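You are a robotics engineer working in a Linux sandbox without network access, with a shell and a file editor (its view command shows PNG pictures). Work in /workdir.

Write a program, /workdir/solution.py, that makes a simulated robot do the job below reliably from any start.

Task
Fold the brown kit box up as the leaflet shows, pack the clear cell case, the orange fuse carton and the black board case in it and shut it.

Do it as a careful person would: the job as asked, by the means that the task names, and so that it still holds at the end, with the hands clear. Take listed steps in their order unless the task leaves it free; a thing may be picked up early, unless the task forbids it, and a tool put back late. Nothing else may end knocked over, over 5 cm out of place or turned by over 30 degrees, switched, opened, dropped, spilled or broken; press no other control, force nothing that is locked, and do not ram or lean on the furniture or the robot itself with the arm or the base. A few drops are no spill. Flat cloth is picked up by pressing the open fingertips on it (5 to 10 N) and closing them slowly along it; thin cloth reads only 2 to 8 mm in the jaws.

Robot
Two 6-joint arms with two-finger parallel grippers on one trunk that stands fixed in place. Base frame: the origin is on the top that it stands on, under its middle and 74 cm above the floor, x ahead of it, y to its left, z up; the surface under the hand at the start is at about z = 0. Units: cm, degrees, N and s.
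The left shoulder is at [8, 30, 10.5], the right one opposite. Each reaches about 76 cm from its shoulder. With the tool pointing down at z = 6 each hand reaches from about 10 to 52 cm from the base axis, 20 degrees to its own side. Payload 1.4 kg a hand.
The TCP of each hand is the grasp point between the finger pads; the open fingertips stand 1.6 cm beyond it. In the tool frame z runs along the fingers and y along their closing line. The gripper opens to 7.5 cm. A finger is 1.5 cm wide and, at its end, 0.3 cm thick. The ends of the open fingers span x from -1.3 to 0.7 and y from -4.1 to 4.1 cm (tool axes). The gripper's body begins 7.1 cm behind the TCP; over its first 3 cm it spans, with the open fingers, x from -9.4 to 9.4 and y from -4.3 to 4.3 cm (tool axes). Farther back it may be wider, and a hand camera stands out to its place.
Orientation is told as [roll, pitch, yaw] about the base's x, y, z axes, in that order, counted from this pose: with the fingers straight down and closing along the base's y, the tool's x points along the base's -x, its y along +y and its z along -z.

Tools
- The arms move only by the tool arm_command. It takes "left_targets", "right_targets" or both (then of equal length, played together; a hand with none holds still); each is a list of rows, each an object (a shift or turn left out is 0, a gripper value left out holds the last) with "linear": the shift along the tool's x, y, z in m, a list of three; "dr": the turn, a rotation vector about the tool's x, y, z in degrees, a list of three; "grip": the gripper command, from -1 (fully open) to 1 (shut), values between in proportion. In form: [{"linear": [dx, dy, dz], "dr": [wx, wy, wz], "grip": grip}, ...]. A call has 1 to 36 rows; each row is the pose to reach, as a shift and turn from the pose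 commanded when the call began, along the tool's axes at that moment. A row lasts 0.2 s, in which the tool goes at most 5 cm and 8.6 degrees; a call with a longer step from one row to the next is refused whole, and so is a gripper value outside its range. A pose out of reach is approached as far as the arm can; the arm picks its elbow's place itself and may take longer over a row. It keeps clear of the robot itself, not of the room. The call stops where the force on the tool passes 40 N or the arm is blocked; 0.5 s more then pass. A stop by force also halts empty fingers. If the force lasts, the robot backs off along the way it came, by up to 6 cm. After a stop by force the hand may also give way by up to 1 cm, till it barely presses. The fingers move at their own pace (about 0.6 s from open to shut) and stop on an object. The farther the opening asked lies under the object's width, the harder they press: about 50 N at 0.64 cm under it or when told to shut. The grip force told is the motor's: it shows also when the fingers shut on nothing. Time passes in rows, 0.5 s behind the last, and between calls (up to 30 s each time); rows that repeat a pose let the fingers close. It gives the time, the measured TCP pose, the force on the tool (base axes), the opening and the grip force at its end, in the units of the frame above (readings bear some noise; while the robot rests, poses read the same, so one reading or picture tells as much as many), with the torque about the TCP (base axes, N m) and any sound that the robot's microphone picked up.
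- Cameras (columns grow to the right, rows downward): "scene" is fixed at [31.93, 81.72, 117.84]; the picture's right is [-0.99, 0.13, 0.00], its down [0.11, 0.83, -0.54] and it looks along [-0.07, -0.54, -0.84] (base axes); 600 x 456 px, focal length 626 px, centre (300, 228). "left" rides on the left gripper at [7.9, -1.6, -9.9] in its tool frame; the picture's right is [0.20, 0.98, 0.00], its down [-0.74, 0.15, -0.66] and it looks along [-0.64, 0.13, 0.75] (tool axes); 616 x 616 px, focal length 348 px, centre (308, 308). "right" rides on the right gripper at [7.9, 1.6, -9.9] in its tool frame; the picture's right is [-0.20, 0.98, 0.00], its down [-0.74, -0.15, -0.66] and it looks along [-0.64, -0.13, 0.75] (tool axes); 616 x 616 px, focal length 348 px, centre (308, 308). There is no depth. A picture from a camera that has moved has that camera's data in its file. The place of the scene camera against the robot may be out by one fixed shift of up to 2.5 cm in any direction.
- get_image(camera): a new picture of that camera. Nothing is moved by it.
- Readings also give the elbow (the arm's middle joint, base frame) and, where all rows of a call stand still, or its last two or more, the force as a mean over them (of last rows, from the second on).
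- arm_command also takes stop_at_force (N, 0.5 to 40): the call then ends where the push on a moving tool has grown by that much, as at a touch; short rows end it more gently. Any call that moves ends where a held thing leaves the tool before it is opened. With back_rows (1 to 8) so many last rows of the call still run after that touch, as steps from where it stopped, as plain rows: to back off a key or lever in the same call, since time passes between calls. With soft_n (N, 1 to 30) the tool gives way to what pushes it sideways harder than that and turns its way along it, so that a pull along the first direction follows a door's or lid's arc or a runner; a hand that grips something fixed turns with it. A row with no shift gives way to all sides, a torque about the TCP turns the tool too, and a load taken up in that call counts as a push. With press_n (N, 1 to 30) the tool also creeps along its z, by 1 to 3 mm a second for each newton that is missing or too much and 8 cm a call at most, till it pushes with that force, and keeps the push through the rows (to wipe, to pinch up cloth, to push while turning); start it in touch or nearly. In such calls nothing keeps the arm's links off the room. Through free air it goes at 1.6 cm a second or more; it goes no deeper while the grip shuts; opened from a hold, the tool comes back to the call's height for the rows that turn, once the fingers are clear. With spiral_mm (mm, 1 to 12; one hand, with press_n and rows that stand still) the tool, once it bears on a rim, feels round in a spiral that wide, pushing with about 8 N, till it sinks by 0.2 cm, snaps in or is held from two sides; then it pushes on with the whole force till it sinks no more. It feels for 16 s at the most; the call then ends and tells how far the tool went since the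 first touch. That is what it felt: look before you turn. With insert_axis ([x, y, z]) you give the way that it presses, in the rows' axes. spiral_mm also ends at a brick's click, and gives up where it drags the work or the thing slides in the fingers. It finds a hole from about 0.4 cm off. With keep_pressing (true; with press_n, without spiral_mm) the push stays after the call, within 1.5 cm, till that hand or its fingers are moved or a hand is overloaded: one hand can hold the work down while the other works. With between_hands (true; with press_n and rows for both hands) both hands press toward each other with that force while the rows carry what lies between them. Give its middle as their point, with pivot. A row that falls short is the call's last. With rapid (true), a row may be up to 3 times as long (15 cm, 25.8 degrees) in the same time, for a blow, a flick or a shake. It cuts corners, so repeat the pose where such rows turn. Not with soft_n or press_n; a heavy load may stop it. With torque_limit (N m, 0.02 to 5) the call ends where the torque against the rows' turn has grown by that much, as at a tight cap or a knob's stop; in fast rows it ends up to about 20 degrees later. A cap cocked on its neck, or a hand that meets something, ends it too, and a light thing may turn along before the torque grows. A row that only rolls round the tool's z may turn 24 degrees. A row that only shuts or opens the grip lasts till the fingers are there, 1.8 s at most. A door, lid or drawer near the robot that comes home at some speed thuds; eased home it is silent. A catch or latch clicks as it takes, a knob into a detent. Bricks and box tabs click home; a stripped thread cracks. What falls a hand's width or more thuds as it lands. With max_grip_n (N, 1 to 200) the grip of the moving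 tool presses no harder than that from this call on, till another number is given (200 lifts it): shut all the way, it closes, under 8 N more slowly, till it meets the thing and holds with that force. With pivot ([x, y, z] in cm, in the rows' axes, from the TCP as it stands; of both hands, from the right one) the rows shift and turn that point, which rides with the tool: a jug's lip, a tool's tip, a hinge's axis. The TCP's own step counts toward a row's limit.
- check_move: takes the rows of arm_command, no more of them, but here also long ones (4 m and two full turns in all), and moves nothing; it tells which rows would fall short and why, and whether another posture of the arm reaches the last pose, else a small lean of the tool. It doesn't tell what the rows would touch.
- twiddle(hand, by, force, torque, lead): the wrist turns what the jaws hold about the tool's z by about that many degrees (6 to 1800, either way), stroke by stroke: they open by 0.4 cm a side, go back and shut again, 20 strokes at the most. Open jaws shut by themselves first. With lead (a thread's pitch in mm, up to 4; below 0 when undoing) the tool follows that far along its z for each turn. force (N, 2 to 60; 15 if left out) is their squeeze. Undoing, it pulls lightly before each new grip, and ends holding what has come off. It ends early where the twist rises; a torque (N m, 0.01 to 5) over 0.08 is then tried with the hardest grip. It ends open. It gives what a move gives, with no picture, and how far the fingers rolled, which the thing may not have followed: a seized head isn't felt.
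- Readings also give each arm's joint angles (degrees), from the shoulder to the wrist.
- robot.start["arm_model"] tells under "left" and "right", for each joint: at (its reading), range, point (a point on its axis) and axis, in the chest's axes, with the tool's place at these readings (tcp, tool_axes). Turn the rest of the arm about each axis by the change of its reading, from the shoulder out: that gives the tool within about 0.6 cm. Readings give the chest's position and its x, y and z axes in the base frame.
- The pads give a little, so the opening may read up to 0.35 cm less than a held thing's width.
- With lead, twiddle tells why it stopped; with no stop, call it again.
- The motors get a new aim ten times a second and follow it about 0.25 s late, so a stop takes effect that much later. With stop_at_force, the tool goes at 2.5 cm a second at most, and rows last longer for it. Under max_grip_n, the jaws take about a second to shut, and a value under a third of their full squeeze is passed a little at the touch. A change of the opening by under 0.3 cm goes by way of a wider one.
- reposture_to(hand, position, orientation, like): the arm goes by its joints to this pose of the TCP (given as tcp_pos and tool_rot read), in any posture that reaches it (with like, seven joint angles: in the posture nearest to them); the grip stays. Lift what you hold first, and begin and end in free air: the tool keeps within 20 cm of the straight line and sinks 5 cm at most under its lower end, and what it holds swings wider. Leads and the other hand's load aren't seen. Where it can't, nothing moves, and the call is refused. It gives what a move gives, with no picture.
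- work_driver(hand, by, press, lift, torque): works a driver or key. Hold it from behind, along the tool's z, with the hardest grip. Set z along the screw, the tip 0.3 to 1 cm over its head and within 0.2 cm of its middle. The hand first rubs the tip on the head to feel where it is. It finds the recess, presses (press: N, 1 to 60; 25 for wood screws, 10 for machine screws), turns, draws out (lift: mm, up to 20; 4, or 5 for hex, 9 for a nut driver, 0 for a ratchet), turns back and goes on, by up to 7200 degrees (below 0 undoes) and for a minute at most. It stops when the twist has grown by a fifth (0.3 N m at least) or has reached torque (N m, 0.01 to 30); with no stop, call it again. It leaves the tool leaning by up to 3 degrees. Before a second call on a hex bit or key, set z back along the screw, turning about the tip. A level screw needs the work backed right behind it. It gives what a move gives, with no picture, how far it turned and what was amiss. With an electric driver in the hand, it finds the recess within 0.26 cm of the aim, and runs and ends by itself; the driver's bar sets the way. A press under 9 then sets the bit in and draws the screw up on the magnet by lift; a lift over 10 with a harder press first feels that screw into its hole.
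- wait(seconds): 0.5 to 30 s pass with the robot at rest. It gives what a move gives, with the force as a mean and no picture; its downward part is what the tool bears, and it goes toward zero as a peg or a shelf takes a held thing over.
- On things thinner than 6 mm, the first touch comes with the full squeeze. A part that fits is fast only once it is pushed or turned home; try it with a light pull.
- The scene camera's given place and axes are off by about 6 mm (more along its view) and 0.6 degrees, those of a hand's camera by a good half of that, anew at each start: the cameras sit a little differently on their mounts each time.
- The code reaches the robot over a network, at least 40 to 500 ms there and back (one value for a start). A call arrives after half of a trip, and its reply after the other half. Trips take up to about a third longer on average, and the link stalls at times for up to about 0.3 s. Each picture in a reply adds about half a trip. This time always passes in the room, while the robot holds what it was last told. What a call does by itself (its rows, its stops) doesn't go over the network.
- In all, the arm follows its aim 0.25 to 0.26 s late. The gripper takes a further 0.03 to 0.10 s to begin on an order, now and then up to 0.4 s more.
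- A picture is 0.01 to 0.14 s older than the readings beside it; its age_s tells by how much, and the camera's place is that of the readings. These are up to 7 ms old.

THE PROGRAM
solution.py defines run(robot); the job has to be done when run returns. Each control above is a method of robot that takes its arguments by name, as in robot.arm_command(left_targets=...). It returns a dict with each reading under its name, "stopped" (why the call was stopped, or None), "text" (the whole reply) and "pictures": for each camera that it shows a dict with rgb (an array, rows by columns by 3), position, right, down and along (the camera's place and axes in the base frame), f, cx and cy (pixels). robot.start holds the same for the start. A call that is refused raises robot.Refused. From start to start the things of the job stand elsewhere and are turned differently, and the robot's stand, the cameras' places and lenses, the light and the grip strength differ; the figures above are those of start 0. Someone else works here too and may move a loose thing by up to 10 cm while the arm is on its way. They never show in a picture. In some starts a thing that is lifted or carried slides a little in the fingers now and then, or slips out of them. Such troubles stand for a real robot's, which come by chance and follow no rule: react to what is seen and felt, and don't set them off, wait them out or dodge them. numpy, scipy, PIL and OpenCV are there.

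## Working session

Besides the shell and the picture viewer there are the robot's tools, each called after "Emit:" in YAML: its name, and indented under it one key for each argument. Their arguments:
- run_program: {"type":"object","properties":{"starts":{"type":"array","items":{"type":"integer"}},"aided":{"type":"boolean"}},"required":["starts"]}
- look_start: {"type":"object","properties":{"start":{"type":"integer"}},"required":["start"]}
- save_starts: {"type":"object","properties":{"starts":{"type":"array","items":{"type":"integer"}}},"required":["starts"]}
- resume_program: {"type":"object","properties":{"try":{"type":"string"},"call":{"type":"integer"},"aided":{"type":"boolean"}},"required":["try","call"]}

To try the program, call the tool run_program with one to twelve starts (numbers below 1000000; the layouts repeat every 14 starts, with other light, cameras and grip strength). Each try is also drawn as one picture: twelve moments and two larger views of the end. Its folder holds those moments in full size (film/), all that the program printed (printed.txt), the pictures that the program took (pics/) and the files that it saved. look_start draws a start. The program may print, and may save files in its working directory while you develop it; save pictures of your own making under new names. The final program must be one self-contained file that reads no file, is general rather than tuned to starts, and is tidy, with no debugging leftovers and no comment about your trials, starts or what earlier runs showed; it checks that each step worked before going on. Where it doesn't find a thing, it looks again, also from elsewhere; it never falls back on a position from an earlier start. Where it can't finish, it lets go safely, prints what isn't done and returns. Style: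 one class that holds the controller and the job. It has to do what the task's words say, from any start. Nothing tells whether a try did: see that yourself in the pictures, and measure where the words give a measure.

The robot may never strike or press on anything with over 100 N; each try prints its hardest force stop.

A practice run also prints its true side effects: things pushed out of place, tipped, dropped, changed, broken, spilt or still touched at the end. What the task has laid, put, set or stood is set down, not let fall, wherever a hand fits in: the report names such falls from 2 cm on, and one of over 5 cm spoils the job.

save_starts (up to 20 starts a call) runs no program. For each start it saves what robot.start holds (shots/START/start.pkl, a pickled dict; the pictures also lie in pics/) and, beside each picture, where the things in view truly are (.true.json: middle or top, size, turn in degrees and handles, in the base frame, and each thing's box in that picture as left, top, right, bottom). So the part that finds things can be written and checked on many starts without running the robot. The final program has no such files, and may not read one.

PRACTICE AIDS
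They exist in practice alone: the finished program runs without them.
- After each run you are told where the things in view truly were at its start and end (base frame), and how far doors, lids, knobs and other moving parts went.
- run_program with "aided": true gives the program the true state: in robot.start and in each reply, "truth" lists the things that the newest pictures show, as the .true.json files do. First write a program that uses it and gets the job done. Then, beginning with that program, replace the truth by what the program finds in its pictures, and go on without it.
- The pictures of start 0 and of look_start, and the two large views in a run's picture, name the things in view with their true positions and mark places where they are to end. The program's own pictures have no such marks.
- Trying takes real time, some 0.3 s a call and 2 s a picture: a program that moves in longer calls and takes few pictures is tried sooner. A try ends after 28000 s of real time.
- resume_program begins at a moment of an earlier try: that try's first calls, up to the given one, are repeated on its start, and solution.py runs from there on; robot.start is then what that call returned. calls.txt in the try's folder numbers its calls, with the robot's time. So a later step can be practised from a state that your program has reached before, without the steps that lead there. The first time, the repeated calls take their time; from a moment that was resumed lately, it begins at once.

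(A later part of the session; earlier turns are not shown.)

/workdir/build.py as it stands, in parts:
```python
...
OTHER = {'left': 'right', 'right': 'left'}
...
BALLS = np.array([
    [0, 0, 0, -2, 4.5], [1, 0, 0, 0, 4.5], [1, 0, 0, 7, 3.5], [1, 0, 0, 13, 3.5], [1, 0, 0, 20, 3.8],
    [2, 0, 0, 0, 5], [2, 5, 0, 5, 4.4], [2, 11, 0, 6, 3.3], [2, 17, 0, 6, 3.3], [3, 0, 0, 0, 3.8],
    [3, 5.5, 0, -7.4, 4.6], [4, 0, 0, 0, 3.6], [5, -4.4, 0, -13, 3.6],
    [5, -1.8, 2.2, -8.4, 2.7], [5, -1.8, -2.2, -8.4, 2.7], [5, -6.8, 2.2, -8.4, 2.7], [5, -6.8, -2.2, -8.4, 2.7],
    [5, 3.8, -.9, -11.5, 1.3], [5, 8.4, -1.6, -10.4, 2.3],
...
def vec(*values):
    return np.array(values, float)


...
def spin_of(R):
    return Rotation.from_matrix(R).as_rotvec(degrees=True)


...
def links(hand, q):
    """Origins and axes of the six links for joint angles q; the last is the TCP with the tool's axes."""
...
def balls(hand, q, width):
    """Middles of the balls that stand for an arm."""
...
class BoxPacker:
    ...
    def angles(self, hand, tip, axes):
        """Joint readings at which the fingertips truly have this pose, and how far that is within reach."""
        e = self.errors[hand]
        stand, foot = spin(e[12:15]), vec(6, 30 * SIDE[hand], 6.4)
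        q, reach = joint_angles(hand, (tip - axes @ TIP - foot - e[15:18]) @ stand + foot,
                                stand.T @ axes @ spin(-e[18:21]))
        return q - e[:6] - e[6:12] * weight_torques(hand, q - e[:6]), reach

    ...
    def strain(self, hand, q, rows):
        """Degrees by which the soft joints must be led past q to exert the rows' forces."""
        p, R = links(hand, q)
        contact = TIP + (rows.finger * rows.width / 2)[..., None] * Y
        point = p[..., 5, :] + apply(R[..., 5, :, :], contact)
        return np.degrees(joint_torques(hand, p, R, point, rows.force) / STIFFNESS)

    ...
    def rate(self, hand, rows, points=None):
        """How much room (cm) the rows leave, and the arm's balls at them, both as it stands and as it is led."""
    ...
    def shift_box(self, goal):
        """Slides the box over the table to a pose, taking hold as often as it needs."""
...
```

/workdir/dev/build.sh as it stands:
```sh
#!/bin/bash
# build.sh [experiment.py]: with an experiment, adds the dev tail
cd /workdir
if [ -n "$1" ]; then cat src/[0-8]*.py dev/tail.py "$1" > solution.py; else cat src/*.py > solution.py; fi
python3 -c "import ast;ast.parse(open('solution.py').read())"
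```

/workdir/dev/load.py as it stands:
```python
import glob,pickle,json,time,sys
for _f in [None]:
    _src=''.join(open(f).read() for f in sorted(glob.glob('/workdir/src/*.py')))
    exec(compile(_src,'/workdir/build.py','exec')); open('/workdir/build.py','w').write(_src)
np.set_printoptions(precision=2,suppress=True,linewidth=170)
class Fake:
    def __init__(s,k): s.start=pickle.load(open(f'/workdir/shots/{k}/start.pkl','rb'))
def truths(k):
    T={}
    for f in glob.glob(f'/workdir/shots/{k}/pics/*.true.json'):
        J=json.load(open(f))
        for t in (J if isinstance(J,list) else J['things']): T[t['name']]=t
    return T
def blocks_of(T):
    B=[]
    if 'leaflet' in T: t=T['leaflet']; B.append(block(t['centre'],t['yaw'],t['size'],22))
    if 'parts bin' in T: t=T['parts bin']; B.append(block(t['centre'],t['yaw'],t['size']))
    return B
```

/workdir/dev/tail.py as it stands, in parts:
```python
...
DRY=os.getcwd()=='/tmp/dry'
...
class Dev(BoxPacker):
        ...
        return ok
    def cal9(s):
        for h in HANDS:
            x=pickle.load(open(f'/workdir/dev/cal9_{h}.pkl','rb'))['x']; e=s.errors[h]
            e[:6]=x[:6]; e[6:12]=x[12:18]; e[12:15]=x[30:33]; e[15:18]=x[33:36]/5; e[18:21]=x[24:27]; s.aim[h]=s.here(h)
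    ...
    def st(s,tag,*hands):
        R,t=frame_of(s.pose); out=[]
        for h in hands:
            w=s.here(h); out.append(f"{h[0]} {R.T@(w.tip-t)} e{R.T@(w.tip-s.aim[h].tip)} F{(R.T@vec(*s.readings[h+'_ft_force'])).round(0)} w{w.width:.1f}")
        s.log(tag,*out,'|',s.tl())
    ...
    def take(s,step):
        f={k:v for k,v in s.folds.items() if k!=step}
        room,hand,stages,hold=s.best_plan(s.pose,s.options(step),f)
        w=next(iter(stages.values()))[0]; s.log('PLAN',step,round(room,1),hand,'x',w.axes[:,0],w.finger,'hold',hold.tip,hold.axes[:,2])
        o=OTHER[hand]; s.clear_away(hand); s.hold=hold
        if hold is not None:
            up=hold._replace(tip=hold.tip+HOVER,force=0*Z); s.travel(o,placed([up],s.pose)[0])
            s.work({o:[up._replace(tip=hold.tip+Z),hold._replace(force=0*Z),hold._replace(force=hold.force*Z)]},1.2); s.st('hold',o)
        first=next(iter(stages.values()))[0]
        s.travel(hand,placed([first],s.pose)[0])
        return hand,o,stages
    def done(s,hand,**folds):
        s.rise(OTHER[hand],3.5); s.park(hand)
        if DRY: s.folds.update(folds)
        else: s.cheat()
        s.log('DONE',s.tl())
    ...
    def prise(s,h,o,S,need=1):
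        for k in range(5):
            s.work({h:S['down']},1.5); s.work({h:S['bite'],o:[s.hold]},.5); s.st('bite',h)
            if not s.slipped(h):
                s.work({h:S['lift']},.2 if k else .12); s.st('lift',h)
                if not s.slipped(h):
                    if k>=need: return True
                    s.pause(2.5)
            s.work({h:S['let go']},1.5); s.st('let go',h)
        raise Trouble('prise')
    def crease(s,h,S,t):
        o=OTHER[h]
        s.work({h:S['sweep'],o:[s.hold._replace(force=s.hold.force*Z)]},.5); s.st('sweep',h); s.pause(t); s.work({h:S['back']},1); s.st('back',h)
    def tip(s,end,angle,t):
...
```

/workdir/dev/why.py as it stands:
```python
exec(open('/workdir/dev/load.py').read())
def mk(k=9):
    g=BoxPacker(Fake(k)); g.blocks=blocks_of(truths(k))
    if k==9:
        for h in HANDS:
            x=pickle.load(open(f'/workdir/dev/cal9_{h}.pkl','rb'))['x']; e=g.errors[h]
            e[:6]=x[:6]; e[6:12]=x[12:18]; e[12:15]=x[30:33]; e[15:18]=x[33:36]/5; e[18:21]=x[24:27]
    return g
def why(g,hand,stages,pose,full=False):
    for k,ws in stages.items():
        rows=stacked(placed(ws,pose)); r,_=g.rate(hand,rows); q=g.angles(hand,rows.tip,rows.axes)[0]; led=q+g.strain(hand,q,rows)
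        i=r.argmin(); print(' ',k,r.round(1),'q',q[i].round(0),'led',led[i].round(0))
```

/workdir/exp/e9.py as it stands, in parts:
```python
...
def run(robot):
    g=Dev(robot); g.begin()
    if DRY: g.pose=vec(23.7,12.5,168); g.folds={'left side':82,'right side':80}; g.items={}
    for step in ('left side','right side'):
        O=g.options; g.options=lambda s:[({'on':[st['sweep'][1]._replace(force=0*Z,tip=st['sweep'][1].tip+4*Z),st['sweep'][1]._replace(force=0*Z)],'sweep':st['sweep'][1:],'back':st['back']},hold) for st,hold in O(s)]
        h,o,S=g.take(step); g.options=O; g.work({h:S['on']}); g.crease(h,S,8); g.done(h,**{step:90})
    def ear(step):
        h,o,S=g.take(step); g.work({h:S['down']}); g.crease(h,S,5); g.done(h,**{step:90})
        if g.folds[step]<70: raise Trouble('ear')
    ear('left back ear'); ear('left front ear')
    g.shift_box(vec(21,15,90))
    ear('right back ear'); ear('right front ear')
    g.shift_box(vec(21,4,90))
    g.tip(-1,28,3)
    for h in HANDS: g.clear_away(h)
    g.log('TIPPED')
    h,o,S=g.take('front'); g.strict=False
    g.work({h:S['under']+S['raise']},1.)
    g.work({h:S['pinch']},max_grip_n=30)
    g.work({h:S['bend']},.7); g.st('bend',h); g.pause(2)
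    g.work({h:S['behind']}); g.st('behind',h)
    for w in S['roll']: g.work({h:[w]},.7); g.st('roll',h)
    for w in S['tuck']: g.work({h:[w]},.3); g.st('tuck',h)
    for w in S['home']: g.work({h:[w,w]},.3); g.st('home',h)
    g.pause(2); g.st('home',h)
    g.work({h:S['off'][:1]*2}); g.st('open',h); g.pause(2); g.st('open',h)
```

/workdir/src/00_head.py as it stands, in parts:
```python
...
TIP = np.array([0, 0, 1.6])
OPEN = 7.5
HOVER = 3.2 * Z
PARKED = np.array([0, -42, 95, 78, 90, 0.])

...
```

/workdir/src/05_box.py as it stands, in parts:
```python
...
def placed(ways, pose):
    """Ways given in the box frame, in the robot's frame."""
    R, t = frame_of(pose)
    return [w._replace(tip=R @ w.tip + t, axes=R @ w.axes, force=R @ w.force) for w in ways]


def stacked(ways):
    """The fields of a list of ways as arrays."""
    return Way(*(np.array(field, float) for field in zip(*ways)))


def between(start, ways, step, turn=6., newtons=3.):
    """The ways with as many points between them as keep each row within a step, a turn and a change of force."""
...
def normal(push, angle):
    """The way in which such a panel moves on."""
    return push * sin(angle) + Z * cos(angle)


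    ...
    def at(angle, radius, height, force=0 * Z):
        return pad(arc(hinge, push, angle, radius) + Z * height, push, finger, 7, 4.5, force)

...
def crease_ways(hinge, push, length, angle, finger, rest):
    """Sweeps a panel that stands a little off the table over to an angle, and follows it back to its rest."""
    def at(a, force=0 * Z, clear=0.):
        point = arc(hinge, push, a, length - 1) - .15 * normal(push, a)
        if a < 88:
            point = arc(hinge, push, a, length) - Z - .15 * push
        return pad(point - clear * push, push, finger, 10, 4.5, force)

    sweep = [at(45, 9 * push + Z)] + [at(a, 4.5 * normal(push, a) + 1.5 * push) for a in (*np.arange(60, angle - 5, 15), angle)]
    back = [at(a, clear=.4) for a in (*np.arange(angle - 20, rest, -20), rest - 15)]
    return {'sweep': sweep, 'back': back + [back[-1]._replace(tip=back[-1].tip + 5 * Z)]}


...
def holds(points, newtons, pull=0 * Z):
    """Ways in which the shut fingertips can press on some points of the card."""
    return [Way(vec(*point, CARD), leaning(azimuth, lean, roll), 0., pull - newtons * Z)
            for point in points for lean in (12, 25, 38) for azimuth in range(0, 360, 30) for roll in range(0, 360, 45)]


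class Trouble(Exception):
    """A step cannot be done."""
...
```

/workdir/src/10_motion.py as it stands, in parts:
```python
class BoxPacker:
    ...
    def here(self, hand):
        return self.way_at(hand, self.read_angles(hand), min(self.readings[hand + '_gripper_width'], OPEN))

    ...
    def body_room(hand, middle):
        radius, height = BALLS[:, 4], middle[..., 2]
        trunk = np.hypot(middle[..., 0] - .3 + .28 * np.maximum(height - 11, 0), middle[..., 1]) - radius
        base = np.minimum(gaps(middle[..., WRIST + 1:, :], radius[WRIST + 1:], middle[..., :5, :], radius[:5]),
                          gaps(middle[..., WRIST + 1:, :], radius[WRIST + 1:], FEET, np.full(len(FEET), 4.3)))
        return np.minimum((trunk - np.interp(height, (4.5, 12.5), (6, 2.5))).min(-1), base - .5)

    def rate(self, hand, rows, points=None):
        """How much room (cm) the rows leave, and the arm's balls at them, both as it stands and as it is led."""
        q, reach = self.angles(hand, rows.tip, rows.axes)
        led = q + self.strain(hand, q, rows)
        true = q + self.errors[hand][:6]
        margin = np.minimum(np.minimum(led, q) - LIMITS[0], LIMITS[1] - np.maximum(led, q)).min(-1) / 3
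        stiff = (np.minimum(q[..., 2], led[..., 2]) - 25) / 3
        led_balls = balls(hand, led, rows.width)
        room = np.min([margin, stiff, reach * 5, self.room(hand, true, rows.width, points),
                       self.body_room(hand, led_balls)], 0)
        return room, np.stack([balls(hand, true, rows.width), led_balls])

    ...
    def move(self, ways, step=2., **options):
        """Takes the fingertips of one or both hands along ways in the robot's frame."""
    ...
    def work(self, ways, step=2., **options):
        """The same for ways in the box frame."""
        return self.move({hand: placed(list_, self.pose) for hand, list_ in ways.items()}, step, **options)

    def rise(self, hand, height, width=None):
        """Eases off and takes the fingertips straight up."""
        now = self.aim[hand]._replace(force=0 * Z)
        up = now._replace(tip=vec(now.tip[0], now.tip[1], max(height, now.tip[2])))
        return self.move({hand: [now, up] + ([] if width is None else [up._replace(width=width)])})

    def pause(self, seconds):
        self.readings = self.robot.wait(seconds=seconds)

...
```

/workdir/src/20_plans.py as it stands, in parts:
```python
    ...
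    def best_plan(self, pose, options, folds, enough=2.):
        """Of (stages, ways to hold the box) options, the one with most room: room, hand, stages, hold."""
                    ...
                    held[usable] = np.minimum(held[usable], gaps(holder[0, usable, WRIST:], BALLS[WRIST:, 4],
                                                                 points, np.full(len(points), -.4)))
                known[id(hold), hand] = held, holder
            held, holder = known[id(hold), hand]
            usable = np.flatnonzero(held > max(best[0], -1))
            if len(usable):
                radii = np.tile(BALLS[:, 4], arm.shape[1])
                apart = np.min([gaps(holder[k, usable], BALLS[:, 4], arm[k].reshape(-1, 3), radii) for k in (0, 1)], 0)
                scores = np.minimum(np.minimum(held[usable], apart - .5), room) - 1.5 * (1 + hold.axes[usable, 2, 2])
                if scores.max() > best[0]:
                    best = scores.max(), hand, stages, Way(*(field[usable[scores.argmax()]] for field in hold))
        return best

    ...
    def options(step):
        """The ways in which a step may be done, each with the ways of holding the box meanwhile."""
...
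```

View /workdir/runs/048_start9/film/11_398s.png

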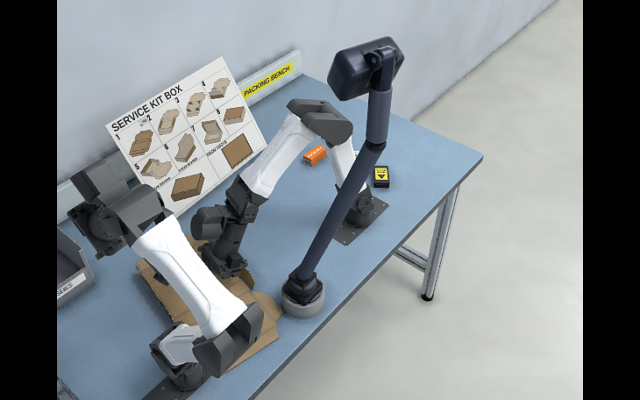

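```bash
cd /workdir; cat > /tmp/a.py <<'E'
exec(open('/workdir/dev/why.py').read())
g=mk(); pose=vec(23.7,12.5,168)
def lead(h,w):
    rows=stacked(placed([w],pose)); q=g.angles(h,rows.tip,rows.axes)[0]; l=q+g.strain(h,q,rows)
    (p0,R0),(p1,R1)=[(x[0][0,5],x[1][0,5]) for x in (links(h,q),links(h,l))]
    return (p1-p0).round(1),np.linalg.norm(p1-p0).round(1),np.linalg.norm(spin_of(R0.T@R1)).round(1),(l-q)[0].round(1)
for step,f in (('left side',{'right side':80}),('right side',{'left side':66}),('right side',{'left side':80})):
    r,h,S,hold=g.best_plan(pose,g.options(step),f); print(step,h,hold.tip,hold.axes[:,2],lead(OTHER[h],hold._replace(force=hold.force*Z)),lead(OTHER[h],hold))
    print('   bite',lead(h,S['bite'][0]),'lift',lead(h,S['lift'][-1]))
E
python3 /tmp/a.py; grep -h "blocked" runs/*/log.txt | cut -c1-160 | head
```

```text
left side right [ 1.  -5.5  0.3] [ 0.37  0.21 -0.91] (array([ 4.6, -0.7, -4.5]), np.float64(6.5), np.float64(12.1), array([  0. ,   3.8,   2.3, -16.1,   4.5,  -3. ])) (array([ 4.6, -2.8, -4.3]), np.float64(6.9), np.float64(13.3), array([  0.7,   3.7,   2. , -17.8,  -0.7,  -2.4]))
   bite (array([ 1.8, 10.8,  4.1]), np.float64(11.7), np.float64(25.7), array([  0.7,   0.2,  -2.9, -22.2,  -2.8,  -3.6])) lift (array([ 2.2, 11.6,  5.7]), np.float64(13.1), np.float64(28.7), array([  0.7,  -0.7,  -3.7, -23.6,  -1.8,  -3.9]))
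right side left [2.  5.5 0.3] [-0.   -0.21 -0.98] (array([-3.9, -6.9, -6.5]), np.float64(10.3), np.float64(20.0), array([ 0. ,  7.2,  5.3,  6.6, -5.6,  1.1])) (array([-3. , -2.9, -6.2]), np.float64(7.5), np.float64(12.0), array([ 0.3,  6.8,  4.1, -0.7, -6.2, -0.2]))
   bite (array([-1.5, -5.2,  0.7]), np.float64(5.5), np.float64(15.7), array([  2.3,   0.8,   0.8,  -1.5, -15.6,   3.5])) lift (array([-1.4, -5.6,  1.4]), np.float64(6.0), np.float64(16.9), array([  2.4,   0.1,   0.1,  -0.8, -16.8,   3.9]))
right side left [2.  5.5 0.3] [-0.21 -0.37 -0.91] (array([-4.1, -7.2, -6.6]), np.float64(10.6), np.float64(20.8), array([ 0. ,  7.2,  5.4,  7.4, -6.2,  1.7])) (array([-3.3, -3.3, -6.3]), np.float64(7.8), np.float64(13.2), array([ 0.3,  6.9,  4.2,  0.2, -7. ,  1.5]))
   bite (array([-1.5, -5.2,  0.7]), np.float64(5.5), np.float64(15.7), array([  2.3,   0.8,   0.8,  -1.5, -15.6,   3.5])) lift (array([-1.4, -5.6,  1.4]), np.float64(6.0), np.float64(16.9), array([  2.4,   0.1,   0.1,  -0.8, -16.8,   3.9]))
#55 t445     ! stopped in row 13 (right hand): the arm was blocked (hand on something outside); the commanded pose is now the measured one ['stops so far: 1', '
#18 t398     ! stopped in row 12 (right hand): the arm was blocked (hand on something outside); the commanded pose is now the measured one ['stops so far: 1', '
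```

```bash
cd /workdir; f=$(grep -l "#55 t445" runs/*/log.txt); echo $f; grep -B4 -A2 "#55 t445     !" $f | cut -c1-220; cat >> /tmp/a.py <<'E'
print()
for w in holds([(0,3)],27):
    if np.abs(w.axes[:,2]-vec(0,-.42,-.9)).max()<.05:
        rows=stacked(placed([w],pose)); q=g.angles('right',rows.tip,rows.axes)[0]
        if abs(q[0,5]+93)<20: print(q.round(0),lead('right',w),g.rate('right',rows)[0], (balls('right',q[0],0)[:,2]-BALLS[:,4]).round(1))
E
python3 /tmp/a.py | tail -4; grep -h "PLAN" runs/0{28,29,30}*/log.txt | cut -c1-120
```

```text
runs/029_start9/log.txt
#50 t428 found left wanted [21.3 14.6 94.9] is [21.5 14.6 95. ]
#51 t429 found left wanted [21. 15. 90.] is [21.2 15.1 90. ]
#52 t431 found left wanted [21.2 15.1 90. ] is [21.1 15.1 90. ]
#52 t431 PLAN right front ear 1.0 left (array([3. , 4. , 0.3]), array([ 0.6, -0.4, -0.7])) 0
#55 t445     ! stopped in row 13 (right hand): the arm was blocked (hand on something outside); the commanded pose is now the measured one ['stops so far: 1', 'stopped in row 13 (right hand): the arm was blocked (hand on
#55 t445 FAILED {'right': (array([ 83.5,  23.5, 103.5,  13.3, 105.5, -25.4]), array([ 83.6,  34.9, 113.1,  21.2,  99.3, -22.6]))} RS=80 RFE=-1 LS=73 LBE=102 LFE=102 LW=1 box[21.1 15.2 90. ]
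TROUBLE move failed
right side left [2.  5.5 0.3] [-0.21 -0.37 -0.91] (array([-4.1, -7.2, -6.6]), np.float64(10.6), np.float64(20.8), array([ 0. ,  7.2,  5.4,  7.4, -6.2,  1.7])) (array([-3.3, -3.3, -6.3]), np.float64(7.8), np.float64(13.2), array([ 0.3,  6.9,  4.2,  0.2, -7. ,  1.5]))
   bite (array([-1.5, -5.2,  0.7]), np.float64(5.5), np.float64(15.7), array([  2.3,   0.8,   0.8,  -1.5, -15.6,   3.5])) lift (array([-1.4, -5.6,  1.4]), np.float64(6.0), np.float64(16.9), array([  2.4,   0.1,   0.1,  -0.8, -16.8,   3.9]))

[[ 69.  18. 114.  26.  85. -95.]] (array([ -5.7, -11.5,  -8.3]), np.float64(15.3), np.float64(30.4), array([ 0. ,  7.8,  6.3, 15.6, -4.1,  2.6])) [2.32] [-0.1  6.  13.7 19.4 25.7 30.6 31.6 29.5 25.5 20.  14.4 13.3 10.   5.7  7.4  5.9  7.6 10.2  7.8  3.   3.7  3.8  4.6  0.9  1.2 -0.2 -0.1]
#73 t204 PLAN left side 1.9 right (array([ 1. , -5.5,  0.3]), array([ 0.3, -0. , -1. ])) 1
#88 t265 PLAN right side 1.0 left (array([-2. ,  5.5,  0.3]), array([ 0.2, -0.1, -1. ])) 1
#5 t274 PLAN right side 1.6 left (array([0. , 3. , 0.3]), array([-0.2, -0.4, -0.9])) 1
#22 t328 PLAN left front ear 1.9 right (array([ 3. , -4. ,  0.3]), array([ 0. ,  0.3, -1. ])) 0
#34 t372 PLAN left back ear 1.8 right (array([-3. , -4. ,  0.3]), array([ 0.2,  0.1, -1. ])) 0
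#52 t431 PLAN right front ear 1.0 left (array([3. , 4. , 0.3]), array([ 0.6, -0.4, -0.7])) 0
#5 t338 PLAN left front ear 2.0 left (array([13. ,  4. ,  0.3]), array([-0.1, -0.2, -1. ])) 0
#15 t374 PLAN left back ear 2.0 right (array([-9. ,  0. ,  0.3]), array([ 0.2, -0. , -1. ])) 0
#26 t413 PLAN right front ear 2.1 left (array([13. ,  4. ,  0.3]), array([-0. , -0.2, -1. ])) 0
#37 t451 PLAN right back ear 1.9 left (array([13. ,  4. ,  0.3]), array([-0.2, -0.1, -1. ])) 0
#55 t507 PLAN front 1.8 right (array([ 2. , -2. ,  0.3]), array([-0.4,  0.2, -0.9])) 1
```

```bash
cd /workdir
python3 - <<'E'
s=open('src/10_motion.py').read()
s=s.replace("""        led_balls = balls(hand, led, rows.width)
        room = np.min([margin, stiff, reach * 5, self.room(hand, true, rows.width, points),
                       self.body_room(hand, led_balls)], 0)""","""        led_balls = balls(hand, led, rows.width)
        ahead = np.linalg.norm(links(hand, led)[0][..., 5, :] - links(hand, q)[0][..., 5, :], axis=-1)
        room = np.min([margin, stiff, reach * 5, 14 - ahead, self.room(hand, true, rows.width, points),
                       self.body_room(hand, led_balls)], 0)""")
open('src/10_motion.py','w').write(s)
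s=open('exp/e9.py').read()
s=s.replace("""{'on':[st['sweep'][1]._replace(force=0*Z,tip=st['sweep'][1].tip+4*Z),st['sweep'][1]._replace(force=0*Z)],""","""{'on':[st['sweep'][0]._replace(force=0*Z,tip=st['sweep'][0].tip+4*Z),st['sweep'][0]._replace(force=0*Z,tip=st['sweep'][0].tip+.5*Z)],""")
open('exp/e9.py','w').write(s)
E
dev/build.sh exp/e9.py; export OMP_NUM_THREADS=1; python3 dev/dry.py 9; grep -E 'PLAN|slide|TIP|TROUB' /tmp/dry/log.txt
```

```text
#7 t8 PLAN left side 1.9 right x [-1.  0.  0.] 1 hold [ 1.  -5.5  0.3] [ 0.4  0.2 -0.9]
#16 t48 PLAN right side 1.5 left x [1. 0. 0.] 1 hold [-3.   3.   0.3] [-0.2 -0.4 -0.9]
#26 t85 PLAN left back ear 0.4 left x [ 0.7 -0.7  0.1] 0 hold [-9.   0.   0.3] [-0.1 -0.2 -1. ]
#35 t121 PLAN left front ear 2.0 right x [ 0.9 -0.3  0. ] 0 hold [ 2.  -4.   0.3] [ 0.   0.2 -1. ]
#45 t156 slide left [ 0.  -9.3  1.7] [ 0.  0. -1.] 17
#53 t175 PLAN right back ear 1.5 left x [0.7 0.7 0. ] 0 hold [-9.   0.   0.3] [ 0.2 -0.4 -0.9]
#63 t212 PLAN right front ear 1.6 left x [ 0.9  0.3 -0. ] 0 hold [-9.   0.   0.3] [ 0.5 -0.3 -0.8]
#72 t243 slide left [ 0.  -9.3  1.7] [ 0.  0. -1.] 9
#78 t258 TIP 1.9 right [-4.   9.4  1.3] [ 0.  0. -1.]
#87 t280 TIPPED
#87 t280 PLAN front 1.3 right x [0. 1. 0.] -1 hold [3.5 0.  0.3] [-0.6  0.  -0.8]
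```

Emit:
resume_program:
  try: "029_start9"
  call: 110
  aided: true

```text
start 9: the program ran to its end; ended at 398 s after 18 calls; force stops 0; side effects: kit box is still touched; picture: runs/049_start9/film.png
truly, at the start (base frame, cm): brown kit box middle [20.9, -14.1, 0.2], turned 139.0 degrees; clear cell case middle [0.9, -11.5, 1.2], turned 148.0 degrees; brown kit box inside top [20.8, -14.3, 0.3], turned 139.0 degrees; orange fuse carton middle [20.2, 21.5, 1.4], turned -114.0 degrees; black board case middle [10.8, -47.2, 1.1], turned 38.0 degrees; parts bin middle [53.5, 35.0, 6.3], turned -90.0 degrees; brown kit box left side middle [29.2, -21.5, 0.2], turned to 0.0 degrees (shut 90.0, open 0.0); brown kit box left front ear middle [34.8, -15.1, 0.2], turned to 0.0 degrees (shut 90.0, open 0.0); brown kit box left back ear middle [23.7, -27.7, 0.2], turned to 0.0 degrees (shut 90.0, open 0.0); leaflet middle [54.7, -15.6, 13.3], turned -85.0 degrees; brown kit box left lid wing middle [17.6, -33.2, 0.2], turned to 0.0 degrees (shut 90.0, open 0.0); brown kit box front wall middle [26.4, -7.8, 0.2], turned to -0.0 degrees (shut 90.0, open 0.0); brown kit box back wall middle [15.3, -20.4, 0.2], turned to -0.0 degrees (shut 90.0, open 0.0); brown kit box wall top middle [27.9, -6.1, 0.2], turned to -0.0 degrees (shut 90.0, open 0.0); brown kit box inner wall middle [29.4, -4.4, 0.2], turned to 0.0 degrees (shut 90.0, open 0.0); brown kit box lid middle [10.2, -26.3, 0.2], turned to -0.0 degrees (shut 90.0, open 0.0)
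truly, at the end (base frame, cm): brown kit box middle [23.8, 12.5, 0.2], turned 78.0 degrees; clear cell case middle [21.6, -48.1, 1.2], turned 30.0 degrees; brown kit box inside top [23.6, 12.6, 0.3], turned 78.0 degrees; orange fuse carton middle [31.6, -42.1, 1.4], turned -180.0 degrees; black board case middle [10.8, -47.2, 1.1], turned 38.0 degrees; brown kit box left side middle [21.7, 2.8, 1.9], turned to 65.6 degrees (shut 90.0, open 0.0); brown kit box front wall middle [31.9, 10.8, 0.2], turned to 0.1 degrees (shut 90.0, open 0.0); brown kit box back wall middle [15.6, 14.3, 0.2], turned to 0.1 degrees (shut 90.0, open 0.0); brown kit box left front ear middle [30.0, 1.0, 1.9], turned to -0.8 degrees (shut 90.0, open 0.0); brown kit box left back ear middle [13.5, 4.5, 1.9], turned to -0.8 degrees (shut 90.0, open 0.0); brown kit box wall top middle [34.2, 10.3, 0.2], turned to 0.0 degrees (shut 90.0, open 0.0); brown kit box right side middle [25.8, 21.8, 2.1], turned to 79.9 degrees (shut 90.0, open 0.0); brown kit box inner wall middle [36.4, 9.8, 0.2], turned to 0.0 degrees (shut 90.0, open 0.0); brown kit box right front ear middle [34.1, 20.1, 2.1], turned to -1.3 degrees (shut 90.0, open 0.0); brown kit box right back ear middle [17.6, 23.6, 2.0], turned to -1.3 degrees (shut 90.0, open 0.0); brown kit box lid middle [7.9, 15.9, 0.2], turned to -0.1 degrees (shut 90.0, open 0.0)
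truly, parts that move: brown kit box left side turns from 90 (shut) to 0 (open) degrees: 0 at the start, 0 to 81.6 on the way, 65.6 at the end; brown kit box left front ear turns from 90 (shut) to 0 (open) degrees: 0 at the start, -0.9 to 0 on the way, -0.8 at the end; brown kit box left back ear turns from 90 (shut) to 0 (open) degrees: 0 at the start, -0.8 to 0 on the way, -0.8 at the end; brown kit box left lid wing turns from 90 (shut) to 0 (open) degrees: 0 at the start, 0 to 0.6 on the way, 0.6 at the end; brown kit box front wall turns from 90 (shut) to 0 (open) degrees: -0 at the start, -0 to 0.1 on the way, 0.1 at the end; brown kit box back wall turns from 90 (shut) to 0 (open) degrees: -0 at the start, -0 to 0.2 on the way, 0.1 at the end; brown kit box wall top turns from 90 (shut) to 0 (open) degrees: -0 at the start, -0 to -0 on the way, 0 at the end; brown kit box inner wall turns from 90 (shut) to 0 (open) degrees: 0 at the start, 0 to 0 on the way, 0 at the end
TROUBLE move failed
```

```bash
cd /workdir; d=$(ls -d runs/* | tail -1); cut -c1-150 $d/log.txt | grep -v found
```

```text
#5 t338 PLAN left side 1.9 right x [-1.  0.  0.] 1 hold [ 1.  -5.5  0.3] [ 0.4  0.2 -0.9]
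#7 t348 hold l [ 0.5 -5.6 -0.1] e[-0.5 -0.1 -0.4] F[ 1.  0. 27.] w0.0 | LS=82 RS=80 box[ 23.7  12.5 168. ]
#10 t360 sweep r [3.4 1.8 2. ] e[ 0.4 -2.7  0. ] F[ 0.  4. -0.] w4.5 |  box[ 23.7  12.5 168. ]
#12 t372 back r [3.2 9.3 7.6] e[ 0.2  0.2 -0.4] F[-2.  1. -5.] w4.5 | LS=66 box[ 23.7  12.5 168. ]
#15 t381 DONE  box[ 23.7  12.5 168. ]
#15 t381 PLAN right side 1.8 left x [1. 0. 0.] 1 hold [0.  3.  0.3] [-0.  -0.4 -0.9]
#18 t398     ! stopped in row 12 (right hand): the arm was blocked (hand on something outside); the commanded pose is now the measured one ['stops so 
#18 t398 FAILED {'right': (array([ 69.3,  16.4, 111.8,  30.4,  84.7, -95.8]), array([ 69.3,  26.3, 120.6,  41.3,  80.7, -93. ]))}  box[ 23.8  12.5 168
TROUBLE move failed
```

```bash
cd /workdir; python3 - <<'E'
s=open('src/10_motion.py').read()
s=s.replace('''    def rise(self, hand''','''    def lag(self, hand, push):
        """How many cm the fingertips trail their aim along a push, and how many cm they give to each newton of it."""
        aim, q = self.aim[hand]._replace(force=push), self.wanted[hand]
        give = links(hand, q + self.strain(hand, q, stacked([aim]))[0])[0][5] - links(hand, q)[0][5]
        return (aim.tip - self.here(hand).tip) @ push, give @ push * 1.1

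    def follow(self, hand, ways, most, step=1.):
        """Pushes something along ways in the box frame, with as much more or less force as keeps the fingers on them."""
        extra = 0.
        for way in between(self.aim[hand], placed(ways, self.pose), step, newtons=30):
            newtons = np.linalg.norm(way.force)
            push = way.force / max(newtons, 1e-6)
            extra = np.clip(extra, -newtons, most - newtons)
            self.move({hand: [way._replace(force=push * (newtons + extra))]}, .5)
            if newtons:
                behind, give = self.lag(hand, push)
                extra += .8 * (behind + SLACK) / give

    def rise(self, hand''')
open('src/10_motion.py','w').write(s)
s=open('src/00_head.py').read()
s=s.replace("OPEN = 7.5\n","OPEN = 7.5\nSLACK = .3                                                # play between the motors' readings and loaded fingertips\n")
open('src/00_head.py','w').write(s)
s=open('dev/tail.py').read()
s=s.replace("hold._replace(force=0*Z),hold._replace(force=hold.force*Z)]","hold._replace(force=0*Z),hold]")
s=s.replace("s.work({h:S['bite'],o:[s.hold]},.5)","s.work({h:S['bite']},.5)")
s=s.replace("""s.work({h:S['sweep'],o:[s.hold._replace(force=s.hold.force*Z)]},.5); s.st('sweep',h); s.pause(t);""","""s.follow(h,S['sweep'],most); s.st('sweep',h); s.pause(t/2); s.st('held',h); s.pause(t/2); s.st('held',h);""")
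s=s.replace("def crease(s,h,S,t):","def crease(s,h,S,t,most=14):")
s=s.replace("    def cal9(s):","""    def lag(s,h,push):
        b,c=super().lag(h,push)
        if DRY: return -SLACK,c
        if s.__dict__.get('chatty'): s.st(f'  f{np.linalg.norm(s.aim[h].force):.1f} lag{b:.1f}',h)
        return b,c
    def cal9(s):""")
open('dev/tail.py','w').write(s)
s=open('exp/e9.py').read()
s=s.replace("'sweep':st['sweep'][1:]","'sweep':[w._replace(force=w.force*min(1,.05+k*k/16)) for k,w in enumerate(st['sweep'][1:])]")
s=s.replace("g.crease(h,S,8)","g.chatty=step=='left side'; g.crease(h,S,7)").replace("g.crease(h,S,5)","g.crease(h,S,4,3)")
s=s.replace("""    for w in S['tuck']: g.work({h:[w]},.3); g.st('tuck',h)
    for w in S['home']: g.work({h:[w,w]},.3); g.st('home',h)
""","""    g.chatty=True; g.follow(h,S['tuck']+S['home'],17,.6)
""")
s=s.replace("g.done(h,**{step:90})\n    def ear","g.done(h,**{step:90})\n        if g.folds[step]<75: raise Trouble('side')\n    def ear")
open('exp/e9.py','w').write(s)
E
dev/build.sh exp/e9.py; export OMP_NUM_THREADS=1; python3 dev/dry.py 9; grep -E 'PLAN|slide|TIP|TROUB' /tmp/dry/log.txt; head -12 exp/e9.py
```

```text
#7 t8 PLAN left side 1.9 right x [-1.  0.  0.] 1 hold [ 1.  -5.5  0.3] [ 0.4  0.2 -0.9]
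#25 t51 PLAN right side 1.5 left x [1. 0. 0.] 1 hold [-3.   3.   0.3] [-0.2 -0.4 -0.9]
#44 t93 PLAN left back ear 0.4 left x [ 0.7 -0.7  0.1] 0 hold [-9.   0.   0.3] [-0.1 -0.2 -1. ]
#77 t139 PLAN left front ear 2.0 right x [ 0.9 -0.3  0. ] 0 hold [ 2.  -4.   0.3] [ 0.   0.2 -1. ]
#103 t182 slide left [ 0.  -9.3  1.7] [ 0.  0. -1.] 17
#111 t201 PLAN right back ear 1.5 left x [0.7 0.7 0. ] 0 hold [-9.   0.   0.3] [ 0.2 -0.4 -0.9]
#145 t248 PLAN right front ear 1.6 left x [ 0.9  0.3 -0. ] 0 hold [-9.   0.   0.3] [ 0.5 -0.3 -0.8]
#171 t288 slide left [ 0.  -9.3  1.7] [ 0.  0. -1.] 9
#177 t303 TIP 1.9 right [-4.   9.4  1.3] [ 0.  0. -1.]
#186 t325 TIPPED
#186 t325 PLAN front 1.3 right x [0. 1. 0.] -1 hold [3.5 0.  0.3] [-0.6  0.  -0.8]
@guarded
def run(robot):
    g=Dev(robot); g.begin()
    if DRY: g.pose=vec(23.7,12.5,168); g.folds={'left side':82,'right side':80}; g.items={}
    for step in ('left side','right side'):
        O=g.options; g.options=lambda s:[({'on':[st['sweep'][0]._replace(force=0*Z,tip=st['sweep'][0].tip+4*Z),st['sweep'][0]._replace(force=0*Z,tip=st['sweep'][0].tip+.5*Z)],'sweep':[w._replace(force=w.force*min(1,.05+k*k/16)) for k,w in enumerate(st['sweep'][1:])],'back':st['back']},hold) for st,hold in O(s)]
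        h,o,S=g.take(step); g.options=O; g.work({h:S['on']}); g.chatty=step=='left side'; g.crease(h,S,7); g.done(h,**{step:90})
        if g.folds[step]<75: raise Trouble('side')
    def ear(step):
        h,o,S=g.take(step); g.work({h:S['down']}); g.crease(h,S,4,3); g.done(h,**{step:90})
        if g.folds[step]<70: raise Trouble('ear')
    ear('left back ear'); ear('left front ear')
```

```bash
cd /workdir; python3 - <<'E'
s=open('exp/e9.py').read()
s=s.replace("g.crease(h,S,4,3)","g.work({h:S['sweep']},.6); g.st('sweep',h); g.pause(5); g.work({h:S['back']},1)")
open('exp/e9.py','w').write(s)
E
dev/build.sh exp/e9.py; export OMP_NUM_THREADS=1; python3 dev/dry.py 9; grep -E 'TIPPED|TROUB' /tmp/dry/log.txt
```

```text
#105 t286 TIPPED
```

Emit:
resume_program:
  try: "029_start9"
  call: 110
  aided: true

```text
start 9: the program ran to its end; ended at 449 s after 47 calls; force stops 0; side effects: kit box front is still touched; picture: runs/050_start9/film.png
truly, at the start (base frame, cm): brown kit box middle [20.9, -14.1, 0.2], turned 139.0 degrees; clear cell case middle [0.9, -11.5, 1.2], turned 148.0 degrees; brown kit box inside top [20.8, -14.3, 0.3], turned 139.0 degrees; orange fuse carton middle [20.2, 21.5, 1.4], turned -114.0 degrees; black board case middle [10.8, -47.2, 1.1], turned 38.0 degrees; parts bin middle [53.5, 35.0, 6.3], turned -90.0 degrees; brown kit box left side middle [29.2, -21.5, 0.2], turned to 0.0 degrees (shut 90.0, open 0.0); brown kit box left front ear middle [34.8, -15.1, 0.2], turned to 0.0 degrees (shut 90.0, open 0.0); brown kit box left back ear middle [23.7, -27.7, 0.2], turned to 0.0 degrees (shut 90.0, open 0.0); leaflet middle [54.7, -15.6, 13.3], turned -85.0 degrees; brown kit box left lid wing middle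 [17.6, -33.2, 0.2], turned to 0.0 degrees (shut 90.0, open 0.0); brown kit box front wall middle [26.4, -7.8, 0.2], turned to -0.0 degrees (shut 90.0, open 0.0); brown kit box back wall middle [15.3, -20.4, 0.2], turned to -0.0 degrees (shut 90.0, open 0.0); brown kit box wall top middle [27.9, -6.1, 0.2], turned to -0.0 degrees (shut 90.0, open 0.0); brown kit box inner wall middle [29.4, -4.4, 0.2], turned to 0.0 degrees (shut 90.0, open 0.0); brown kit box lid middle [10.2, -26.3, 0.2], turned to -0.0 degrees (shut 90.0, open 0.0)
truly, at the end (base frame, cm): brown kit box middle [23.7, 12.5, 0.2], turned 78.0 degrees; clear cell case middle [21.6, -48.1, 1.2], turned 30.0 degrees; brown kit box inside top [23.6, 12.5, 0.3], turned 78.0 degrees; black board case middle [10.8, -47.2, 1.1], turned 38.0 degrees; brown kit box front wall middle [31.9, 10.7, 0.2], turned to -0.1 degrees (shut 90.0, open 0.0); brown kit box wall top middle [34.2, 10.2, 0.2], turned to 0.5 degrees (shut 90.0, open 0.0); brown kit box inner wall middle [36.3, 9.8, 0.2], turned to 0.0 degrees (shut 90.0, open 0.0); brown kit box left front ear middle [30.0, 1.5, 2.1], turned to -0.4 degrees (shut 90.0, open 0.0); brown kit box right front ear middle [34.0, 19.9, 2.1], turned to -0.8 degrees (shut 90.0, open 0.0); brown kit box left back ear middle [13.6, 5.1, 2.1], turned to -0.4 degrees (shut 90.0, open 0.0); brown kit box left lid wing middle [5.5, 6.1, 0.2], turned to 0.5 degrees (shut 90.0, open 0.0); brown kit box left side middle [21.7, 3.3, 2.1], turned to 83.6 degrees (shut 90.0, open 0.0); brown kit box right side middle [25.7, 21.7, 2.1], turned to 82.5 degrees (shut 90.0, open 0.0); brown kit box lid middle [7.9, 15.9, 0.2], turned to -0.1 degrees (shut 90.0, open 0.0); brown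 kit box back wall middle [15.5, 14.3, 0.2], turned to 0.0 degrees (shut 90.0, open 0.0); brown kit box lid flap middle [0.6, 17.5, 0.2], turned to 0.0 degrees (shut 90.0, open 0.0)
truly, parts that move: brown kit box left side turns from 90 (shut) to 0 (open) degrees: 0 at the start, 0 to 140.5 on the way, 83.6 at the end; brown kit box left front ear turns from 90 (shut) to 0 (open) degrees: 0 at the start, -0.4 to 0 on the way, -0.4 at the end; brown kit box left back ear turns from 90 (shut) to 0 (open) degrees: 0 at the start, -13.1 to 0 on the way, -0.4 at the end; brown kit box left lid wing turns from 90 (shut) to 0 (open) degrees: 0 at the start, 0 to 0.6 on the way, 0.5 at the end; brown kit box front wall turns from 90 (shut) to 0 (open) degrees: -0 at the start, -0.1 to 0.1 on the way, -0.1 at the end; brown kit box back wall turns from 90 (shut) to 0 (open) degrees: -0 at the start, -0 to 0.2 on the way, 0 at the end; brown kit box wall top turns from 90 (shut) to 0 (open) degrees: -0 at the start, -0 to 0.5 on the way, 0.5 at the end; brown kit box inner wall turns from 90 (shut) to 0 (open) degrees: 0 at the start, 0 to 0 on the way, 0 at the end
TROUBLE move failed
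```

```bash
cd /workdir; d=$(ls -d runs/* | tail -1); cut -c1-150 $d/log.txt | grep -v found | sed 's/ box\[.*//'
```

```text
#5 t338 PLAN left side 1.9 right x [-1.  0.  0.] 1 hold [ 1.  -5.5  0.3] [ 0.4  0.2 -0.9]
#7 t347 hold l [ 0.5 -5.3 -0.1] e[-0.5  0.2 -0.4] F[ 1. -5. 26.] w0.0 | LS=82 RS=80
#10 t356   f0.3 lag0.0 r [3.1 9.  2.8] e[ 0.1 -0.  -0.1] F[ 0.  8. -2.] w4.4 | 
#11 t357   f0.8 lag-0.5 r [3.1 8.1 3.1] e[ 0.1 -0.5  0. ] F[-0.  1.  1.] w4.4 | 
#12 t358   f0.8 lag-0.4 r [3.1 7.7 3.3] e[ 0.1 -0.4  0. ] F[-1.  5. -1.] w4.4 | 
#13 t360   f1.3 lag-0.2 r [3.2 7.4 3.3] e[ 0.2 -0.2 -0. ] F[-1. -2.  1.] w4.5 | LS=88
#14 t361   f2.0 lag-0.2 r [3.2 6.9 3.3] e[ 0.2 -0.2 -0.1] F[-1.  8. -2.] w4.5 | LS=97
#15 t362   f3.9 lag-0.6 r [3.2 5.7 3.4] e[ 0.2 -0.6  0. ] F[ 0.  9. -1.] w4.5 | LS=119
#16 t363   f5.8 lag-0.8 r [3.3 4.7 3.1] e[ 0.3 -0.9  0. ] F[ 1. 11. -0.] w4.5 | LS=135
#17 t364   f4.9 lag-0.1 r [3.3 4.6 3. ] e[ 0.3 -0.4  0.3] F[-1.  9.  3.] w4.5 | LS=137 LBE=-4
#18 t365   f4.9 lag0.6 r [3.3 4.5 2.8] e[0.3 0.  0.7] F[-0.  9.  7.] w4.5 | LS=140 LBE=-11
#18 t365 sweep r [3.3 4.5 2.8] e[0.3 0.  0.7] F[-0.  9.  7.] w4.5 | 
#19 t369 held r [3.3 4.5 2.8] e[0.3 0.  0.7] F[0. 8. 7.] w4.5 | LBE=-12
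#20 t374 held r [3.3 4.5 2.7] e[0.3 0.  0.7] F[0. 8. 6.] w4.5 | 
#21 t377 back r [3.  9.3 7.8] e[-0.   0.1 -0.3] F[ 0.  0. -3.] w4.4 | LS=84 LBE=-0
#24 t387 DONE 
#24 t387 PLAN right side 1.5 left x [1. 0. 0.] 1 hold [-3.   3.   0.3] [-0.2 -0.4 -0.9]
#27 t403 hold r [-2.7  3.5 -0.7] e[ 0.3  0.5 -1. ] F[-0.  6. 26.] w0.0 | 
#38 t417 sweep l [-3.  -4.4  2.6] e[-0.   0.   0.6] F[-0. -4. 10.] w4.5 | RS=137 RFE=-5
#39 t422 held l [-3.  -4.4  2.6] e[-0.   0.1  0.6] F[ 0. -4.  7.] w4.5 | RFE=-8
#40 t426 held l [-3.  -4.4  2.6] e[-0.   0.1  0.5] F[ 0. -4.  9.] w4.5 | 
#41 t429 back l [-3.  -9.2  7.9] e[ 0.  -0.  -0.1] F[-1. -1. -2.] w4.5 | RS=82 RFE=-1
#44 t435 DONE 
#44 t435 PLAN left back ear 0.4 left x [ 0.7 -0.7  0.1] 0 hold [-9.   0.   0.3] [-0.1 -0.2 -1. ]
#46 t445 hold r [-9.   0.2  0.2] e[-0.   0.2 -0.1] F[-0. -2. 14.] w0.0 | 
#47 t449     ! None ['left hand out of reach, approached as far as the arm can: row 16 (row 16: the arm would meet the other arm; short by 0.7 cm and 
#47 t449 FAILED {'left': (array([  5.1, -38.7,  96.3,  78.4,  89.7,   3.1]), array([80.1, 18.1, 97.5, 69.7, 97.9, 22. ]))} 
TROUBLE move failed
```

```bash
cd /workdir; python3 - <<'E'
s=open('src/05_box.py').read()
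s=s.replace("for a in (*np.arange(60, angle - 5, 15), angle)]\n    back =","for a in np.arange(60, angle - 10, 15)]\n    sweep += [at(angle, 8 * normal(push, angle))] * 3\n    back =")
open('src/05_box.py','w').write(s)
s=open('src/20_plans.py').read()
s=s.replace("apart - .5)","apart - 1)")
open('src/20_plans.py','w').write(s)
s=open('exp/e9.py').read()
s=s.replace("    ear('left back ear'); ear('left front ear')","    g.shift_box(vec(24,12,140))\n    ear('left back ear'); ear('left front ear')").replace("<75","<86")
open('exp/e9.py','w').write(s)
E
dev/build.sh exp/e9.py; export OMP_NUM_THREADS=1; python3 dev/dry.py 9; grep -E 'PLAN|slide|TIP|TROUB' /tmp/dry/log.txt
```

```text
#7 t8 PLAN left side 1.9 right x [-1.  0.  0.] 1 hold [ 1.  -5.5  0.3] [ 0.4  0.2 -0.9]
#27 t53 PLAN right side 0.9 left x [1. 0. 0.] 1 hold [-3.   3.   0.3] [-0.2 -0.4 -0.9]
#48 t96 slide left [0.  9.3 1.7] [ 0.  0. -1.] 7
#54 t112 PLAN left back ear 1.5 right x [-0.9 -0.3  0.2] 0 hold [-2.  -4.   0.3] [-0.4  0.  -0.9]
#65 t148 PLAN left front ear 1.9 right x [ 0.9 -0.3  0. ] 0 hold [13.  -4.   0.3] [ 0.2  0.4 -0.9]
#74 t178 slide left [ 0.  -9.3  1.7] [ 0.  0. -1.] 12
#80 t192 PLAN right back ear 1.5 left x [0.7 0.7 0. ] 0 hold [-9.   0.   0.3] [ 0.4 -0.2 -0.9]
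#90 t225 PLAN right front ear 1.2 left x [0.6 0.8 0.1] 0 hold [-9.   0.   0.3] [ 0.5 -0.3 -0.8]
#99 t256 slide left [ 0.  -9.3  1.7] [ 0.  0. -1.] 9
#105 t274 TIP 1.9 right [-4.   9.4  1.3] [ 0.  0. -1.]
#114 t295 TIPPED
#114 t295 PLAN front 1.3 right x [0. 1. 0.] -1 hold [3.5 0.  0.3] [-0.6  0.  -0.8]
```

Emit:
resume_program:
  try: "029_start9"
  call: 110
  aided: true

```text
start 9: the program ran to its end; ended at 494 s after 65 calls; force stops 0; side effects: none; picture: runs/051_start9/film.png
truly, at the start (base frame, cm): brown kit box middle [20.9, -14.1, 0.2], turned 139.0 degrees; clear cell case middle [0.9, -11.5, 1.2], turned 148.0 degrees; brown kit box inside top [20.8, -14.3, 0.3], turned 139.0 degrees; orange fuse carton middle [20.2, 21.5, 1.4], turned -114.0 degrees; black board case middle [10.8, -47.2, 1.1], turned 38.0 degrees; parts bin middle [53.5, 35.0, 6.3], turned -90.0 degrees; brown kit box left side middle [29.2, -21.5, 0.2], turned to 0.0 degrees (shut 90.0, open 0.0); brown kit box left front ear middle [34.8, -15.1, 0.2], turned to 0.0 degrees (shut 90.0, open 0.0); brown kit box left back ear middle [23.7, -27.7, 0.2], turned to 0.0 degrees (shut 90.0, open 0.0); leaflet middle [54.7, -15.6, 13.3], turned -85.0 degrees; brown kit box left lid wing middle [17.6, -33.2, 0.2], turned to 0.0 degrees (shut 90.0, open 0.0); brown kit box front wall middle [26.4, -7.8, 0.2], turned to -0.0 degrees (shut 90.0, open 0.0); brown kit box back wall middle [15.3, -20.4, 0.2], turned to -0.0 degrees (shut 90.0, open 0.0); brown kit box wall top middle [27.9, -6.1, 0.2], turned to -0.0 degrees (shut 90.0, open 0.0); brown kit box inner wall middle [29.4, -4.4, 0.2], turned to 0.0 degrees (shut 90.0, open 0.0); brown kit box lid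 middle [10.2, -26.3, 0.2], turned to -0.0 degrees (shut 90.0, open 0.0)
truly, at the end (base frame, cm): brown kit box middle [24.0, 12.1, 0.2], turned 50.0 degrees; clear cell case middle [21.6, -48.1, 1.2], turned 30.0 degrees; brown kit box inside top [23.9, 12.3, 0.3], turned 50.0 degrees; orange fuse carton middle [31.6, -42.1, 1.4], turned -180.0 degrees; brown kit box right back ear middle [24.2, 25.0, 2.1], turned to -20.5 degrees (shut 90.0, open 0.0); brown kit box lid middle [11.6, 22.6, 0.2], turned to 0.4 degrees (shut 90.0, open 0.0); brown kit box right lid wing middle [18.0, 30.5, 0.2], turned to 0.3 degrees (shut 90.0, open 0.0); brown kit box back wall middle [17.6, 17.5, 0.2], turned to -0.4 degrees (shut 90.0, open 0.0); brown kit box lid flap middle [6.0, 27.4, 0.2], turned to 0.0 degrees (shut 90.0, open 0.0); brown kit box left back ear middle [11.5, 10.0, 2.2], turned to -18.9 degrees (shut 90.0, open 0.0); brown kit box left lid wing middle [4.9, 15.0, 0.2], turned to 0.5 degrees (shut 90.0, open 0.0); brown kit box left side middle [18.2, 5.2, 2.1], turned to 93.8 degrees (shut 90.0, open 0.0); brown kit box front wall middle [30.4, 6.7, 0.2], turned to -0.2 degrees (shut 90.0, open 0.0); brown kit box wall top middle [32.2, 5.3, 0.2], turned to 0.0 degrees (shut 90.0, open 0.0); brown kit box left front ear middle [23.4, -1.0, 2.2], turned to -38.3 degrees (shut 90.0, open 0.0); brown kit box inner wall middle [33.9, 3.8, 0.2], turned to 0.0 degrees (shut 90.0, open 0.0)
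truly, parts that move: brown kit box left side turns from 90 (shut) to 0 (open) degrees: 0 at the start, 0 to 158.3 on the way, 93.8 at the end; brown kit box left front ear turns from 90 (shut) to 0 (open) degrees: 0 at the start, -38.5 to 0 on the way, -38.3 at the end; brown kit box left back ear turns from 90 (shut) to 0 (open) degrees: 0 at the start, -71.2 to 0 on the way, -18.9 at the end; brown kit box left lid wing turns from 90 (shut) to 0 (open) degrees: 0 at the start, 0 to 0.6 on the way, 0.5 at the end; brown kit box front wall turns from 90 (shut) to 0 (open) degrees: -0 at the start, -0.2 to 0.1 on the way, -0.2 at the end; brown kit box back wall turns from 90 (shut) to 0 (open) degrees: -0 at the start, -0.4 to 1.6 on the way, -0.4 at the end; brown kit box wall top turns from 90 (shut) to 0 (open) degrees: -0 at the start, -0 to -0 on the way, 0 at the end; brown kit box inner wall turns from 90 (shut) to 0 (open) degrees: 0 at the start, 0 to 0 on the way, 0 at the end
TROUBLE ear
```

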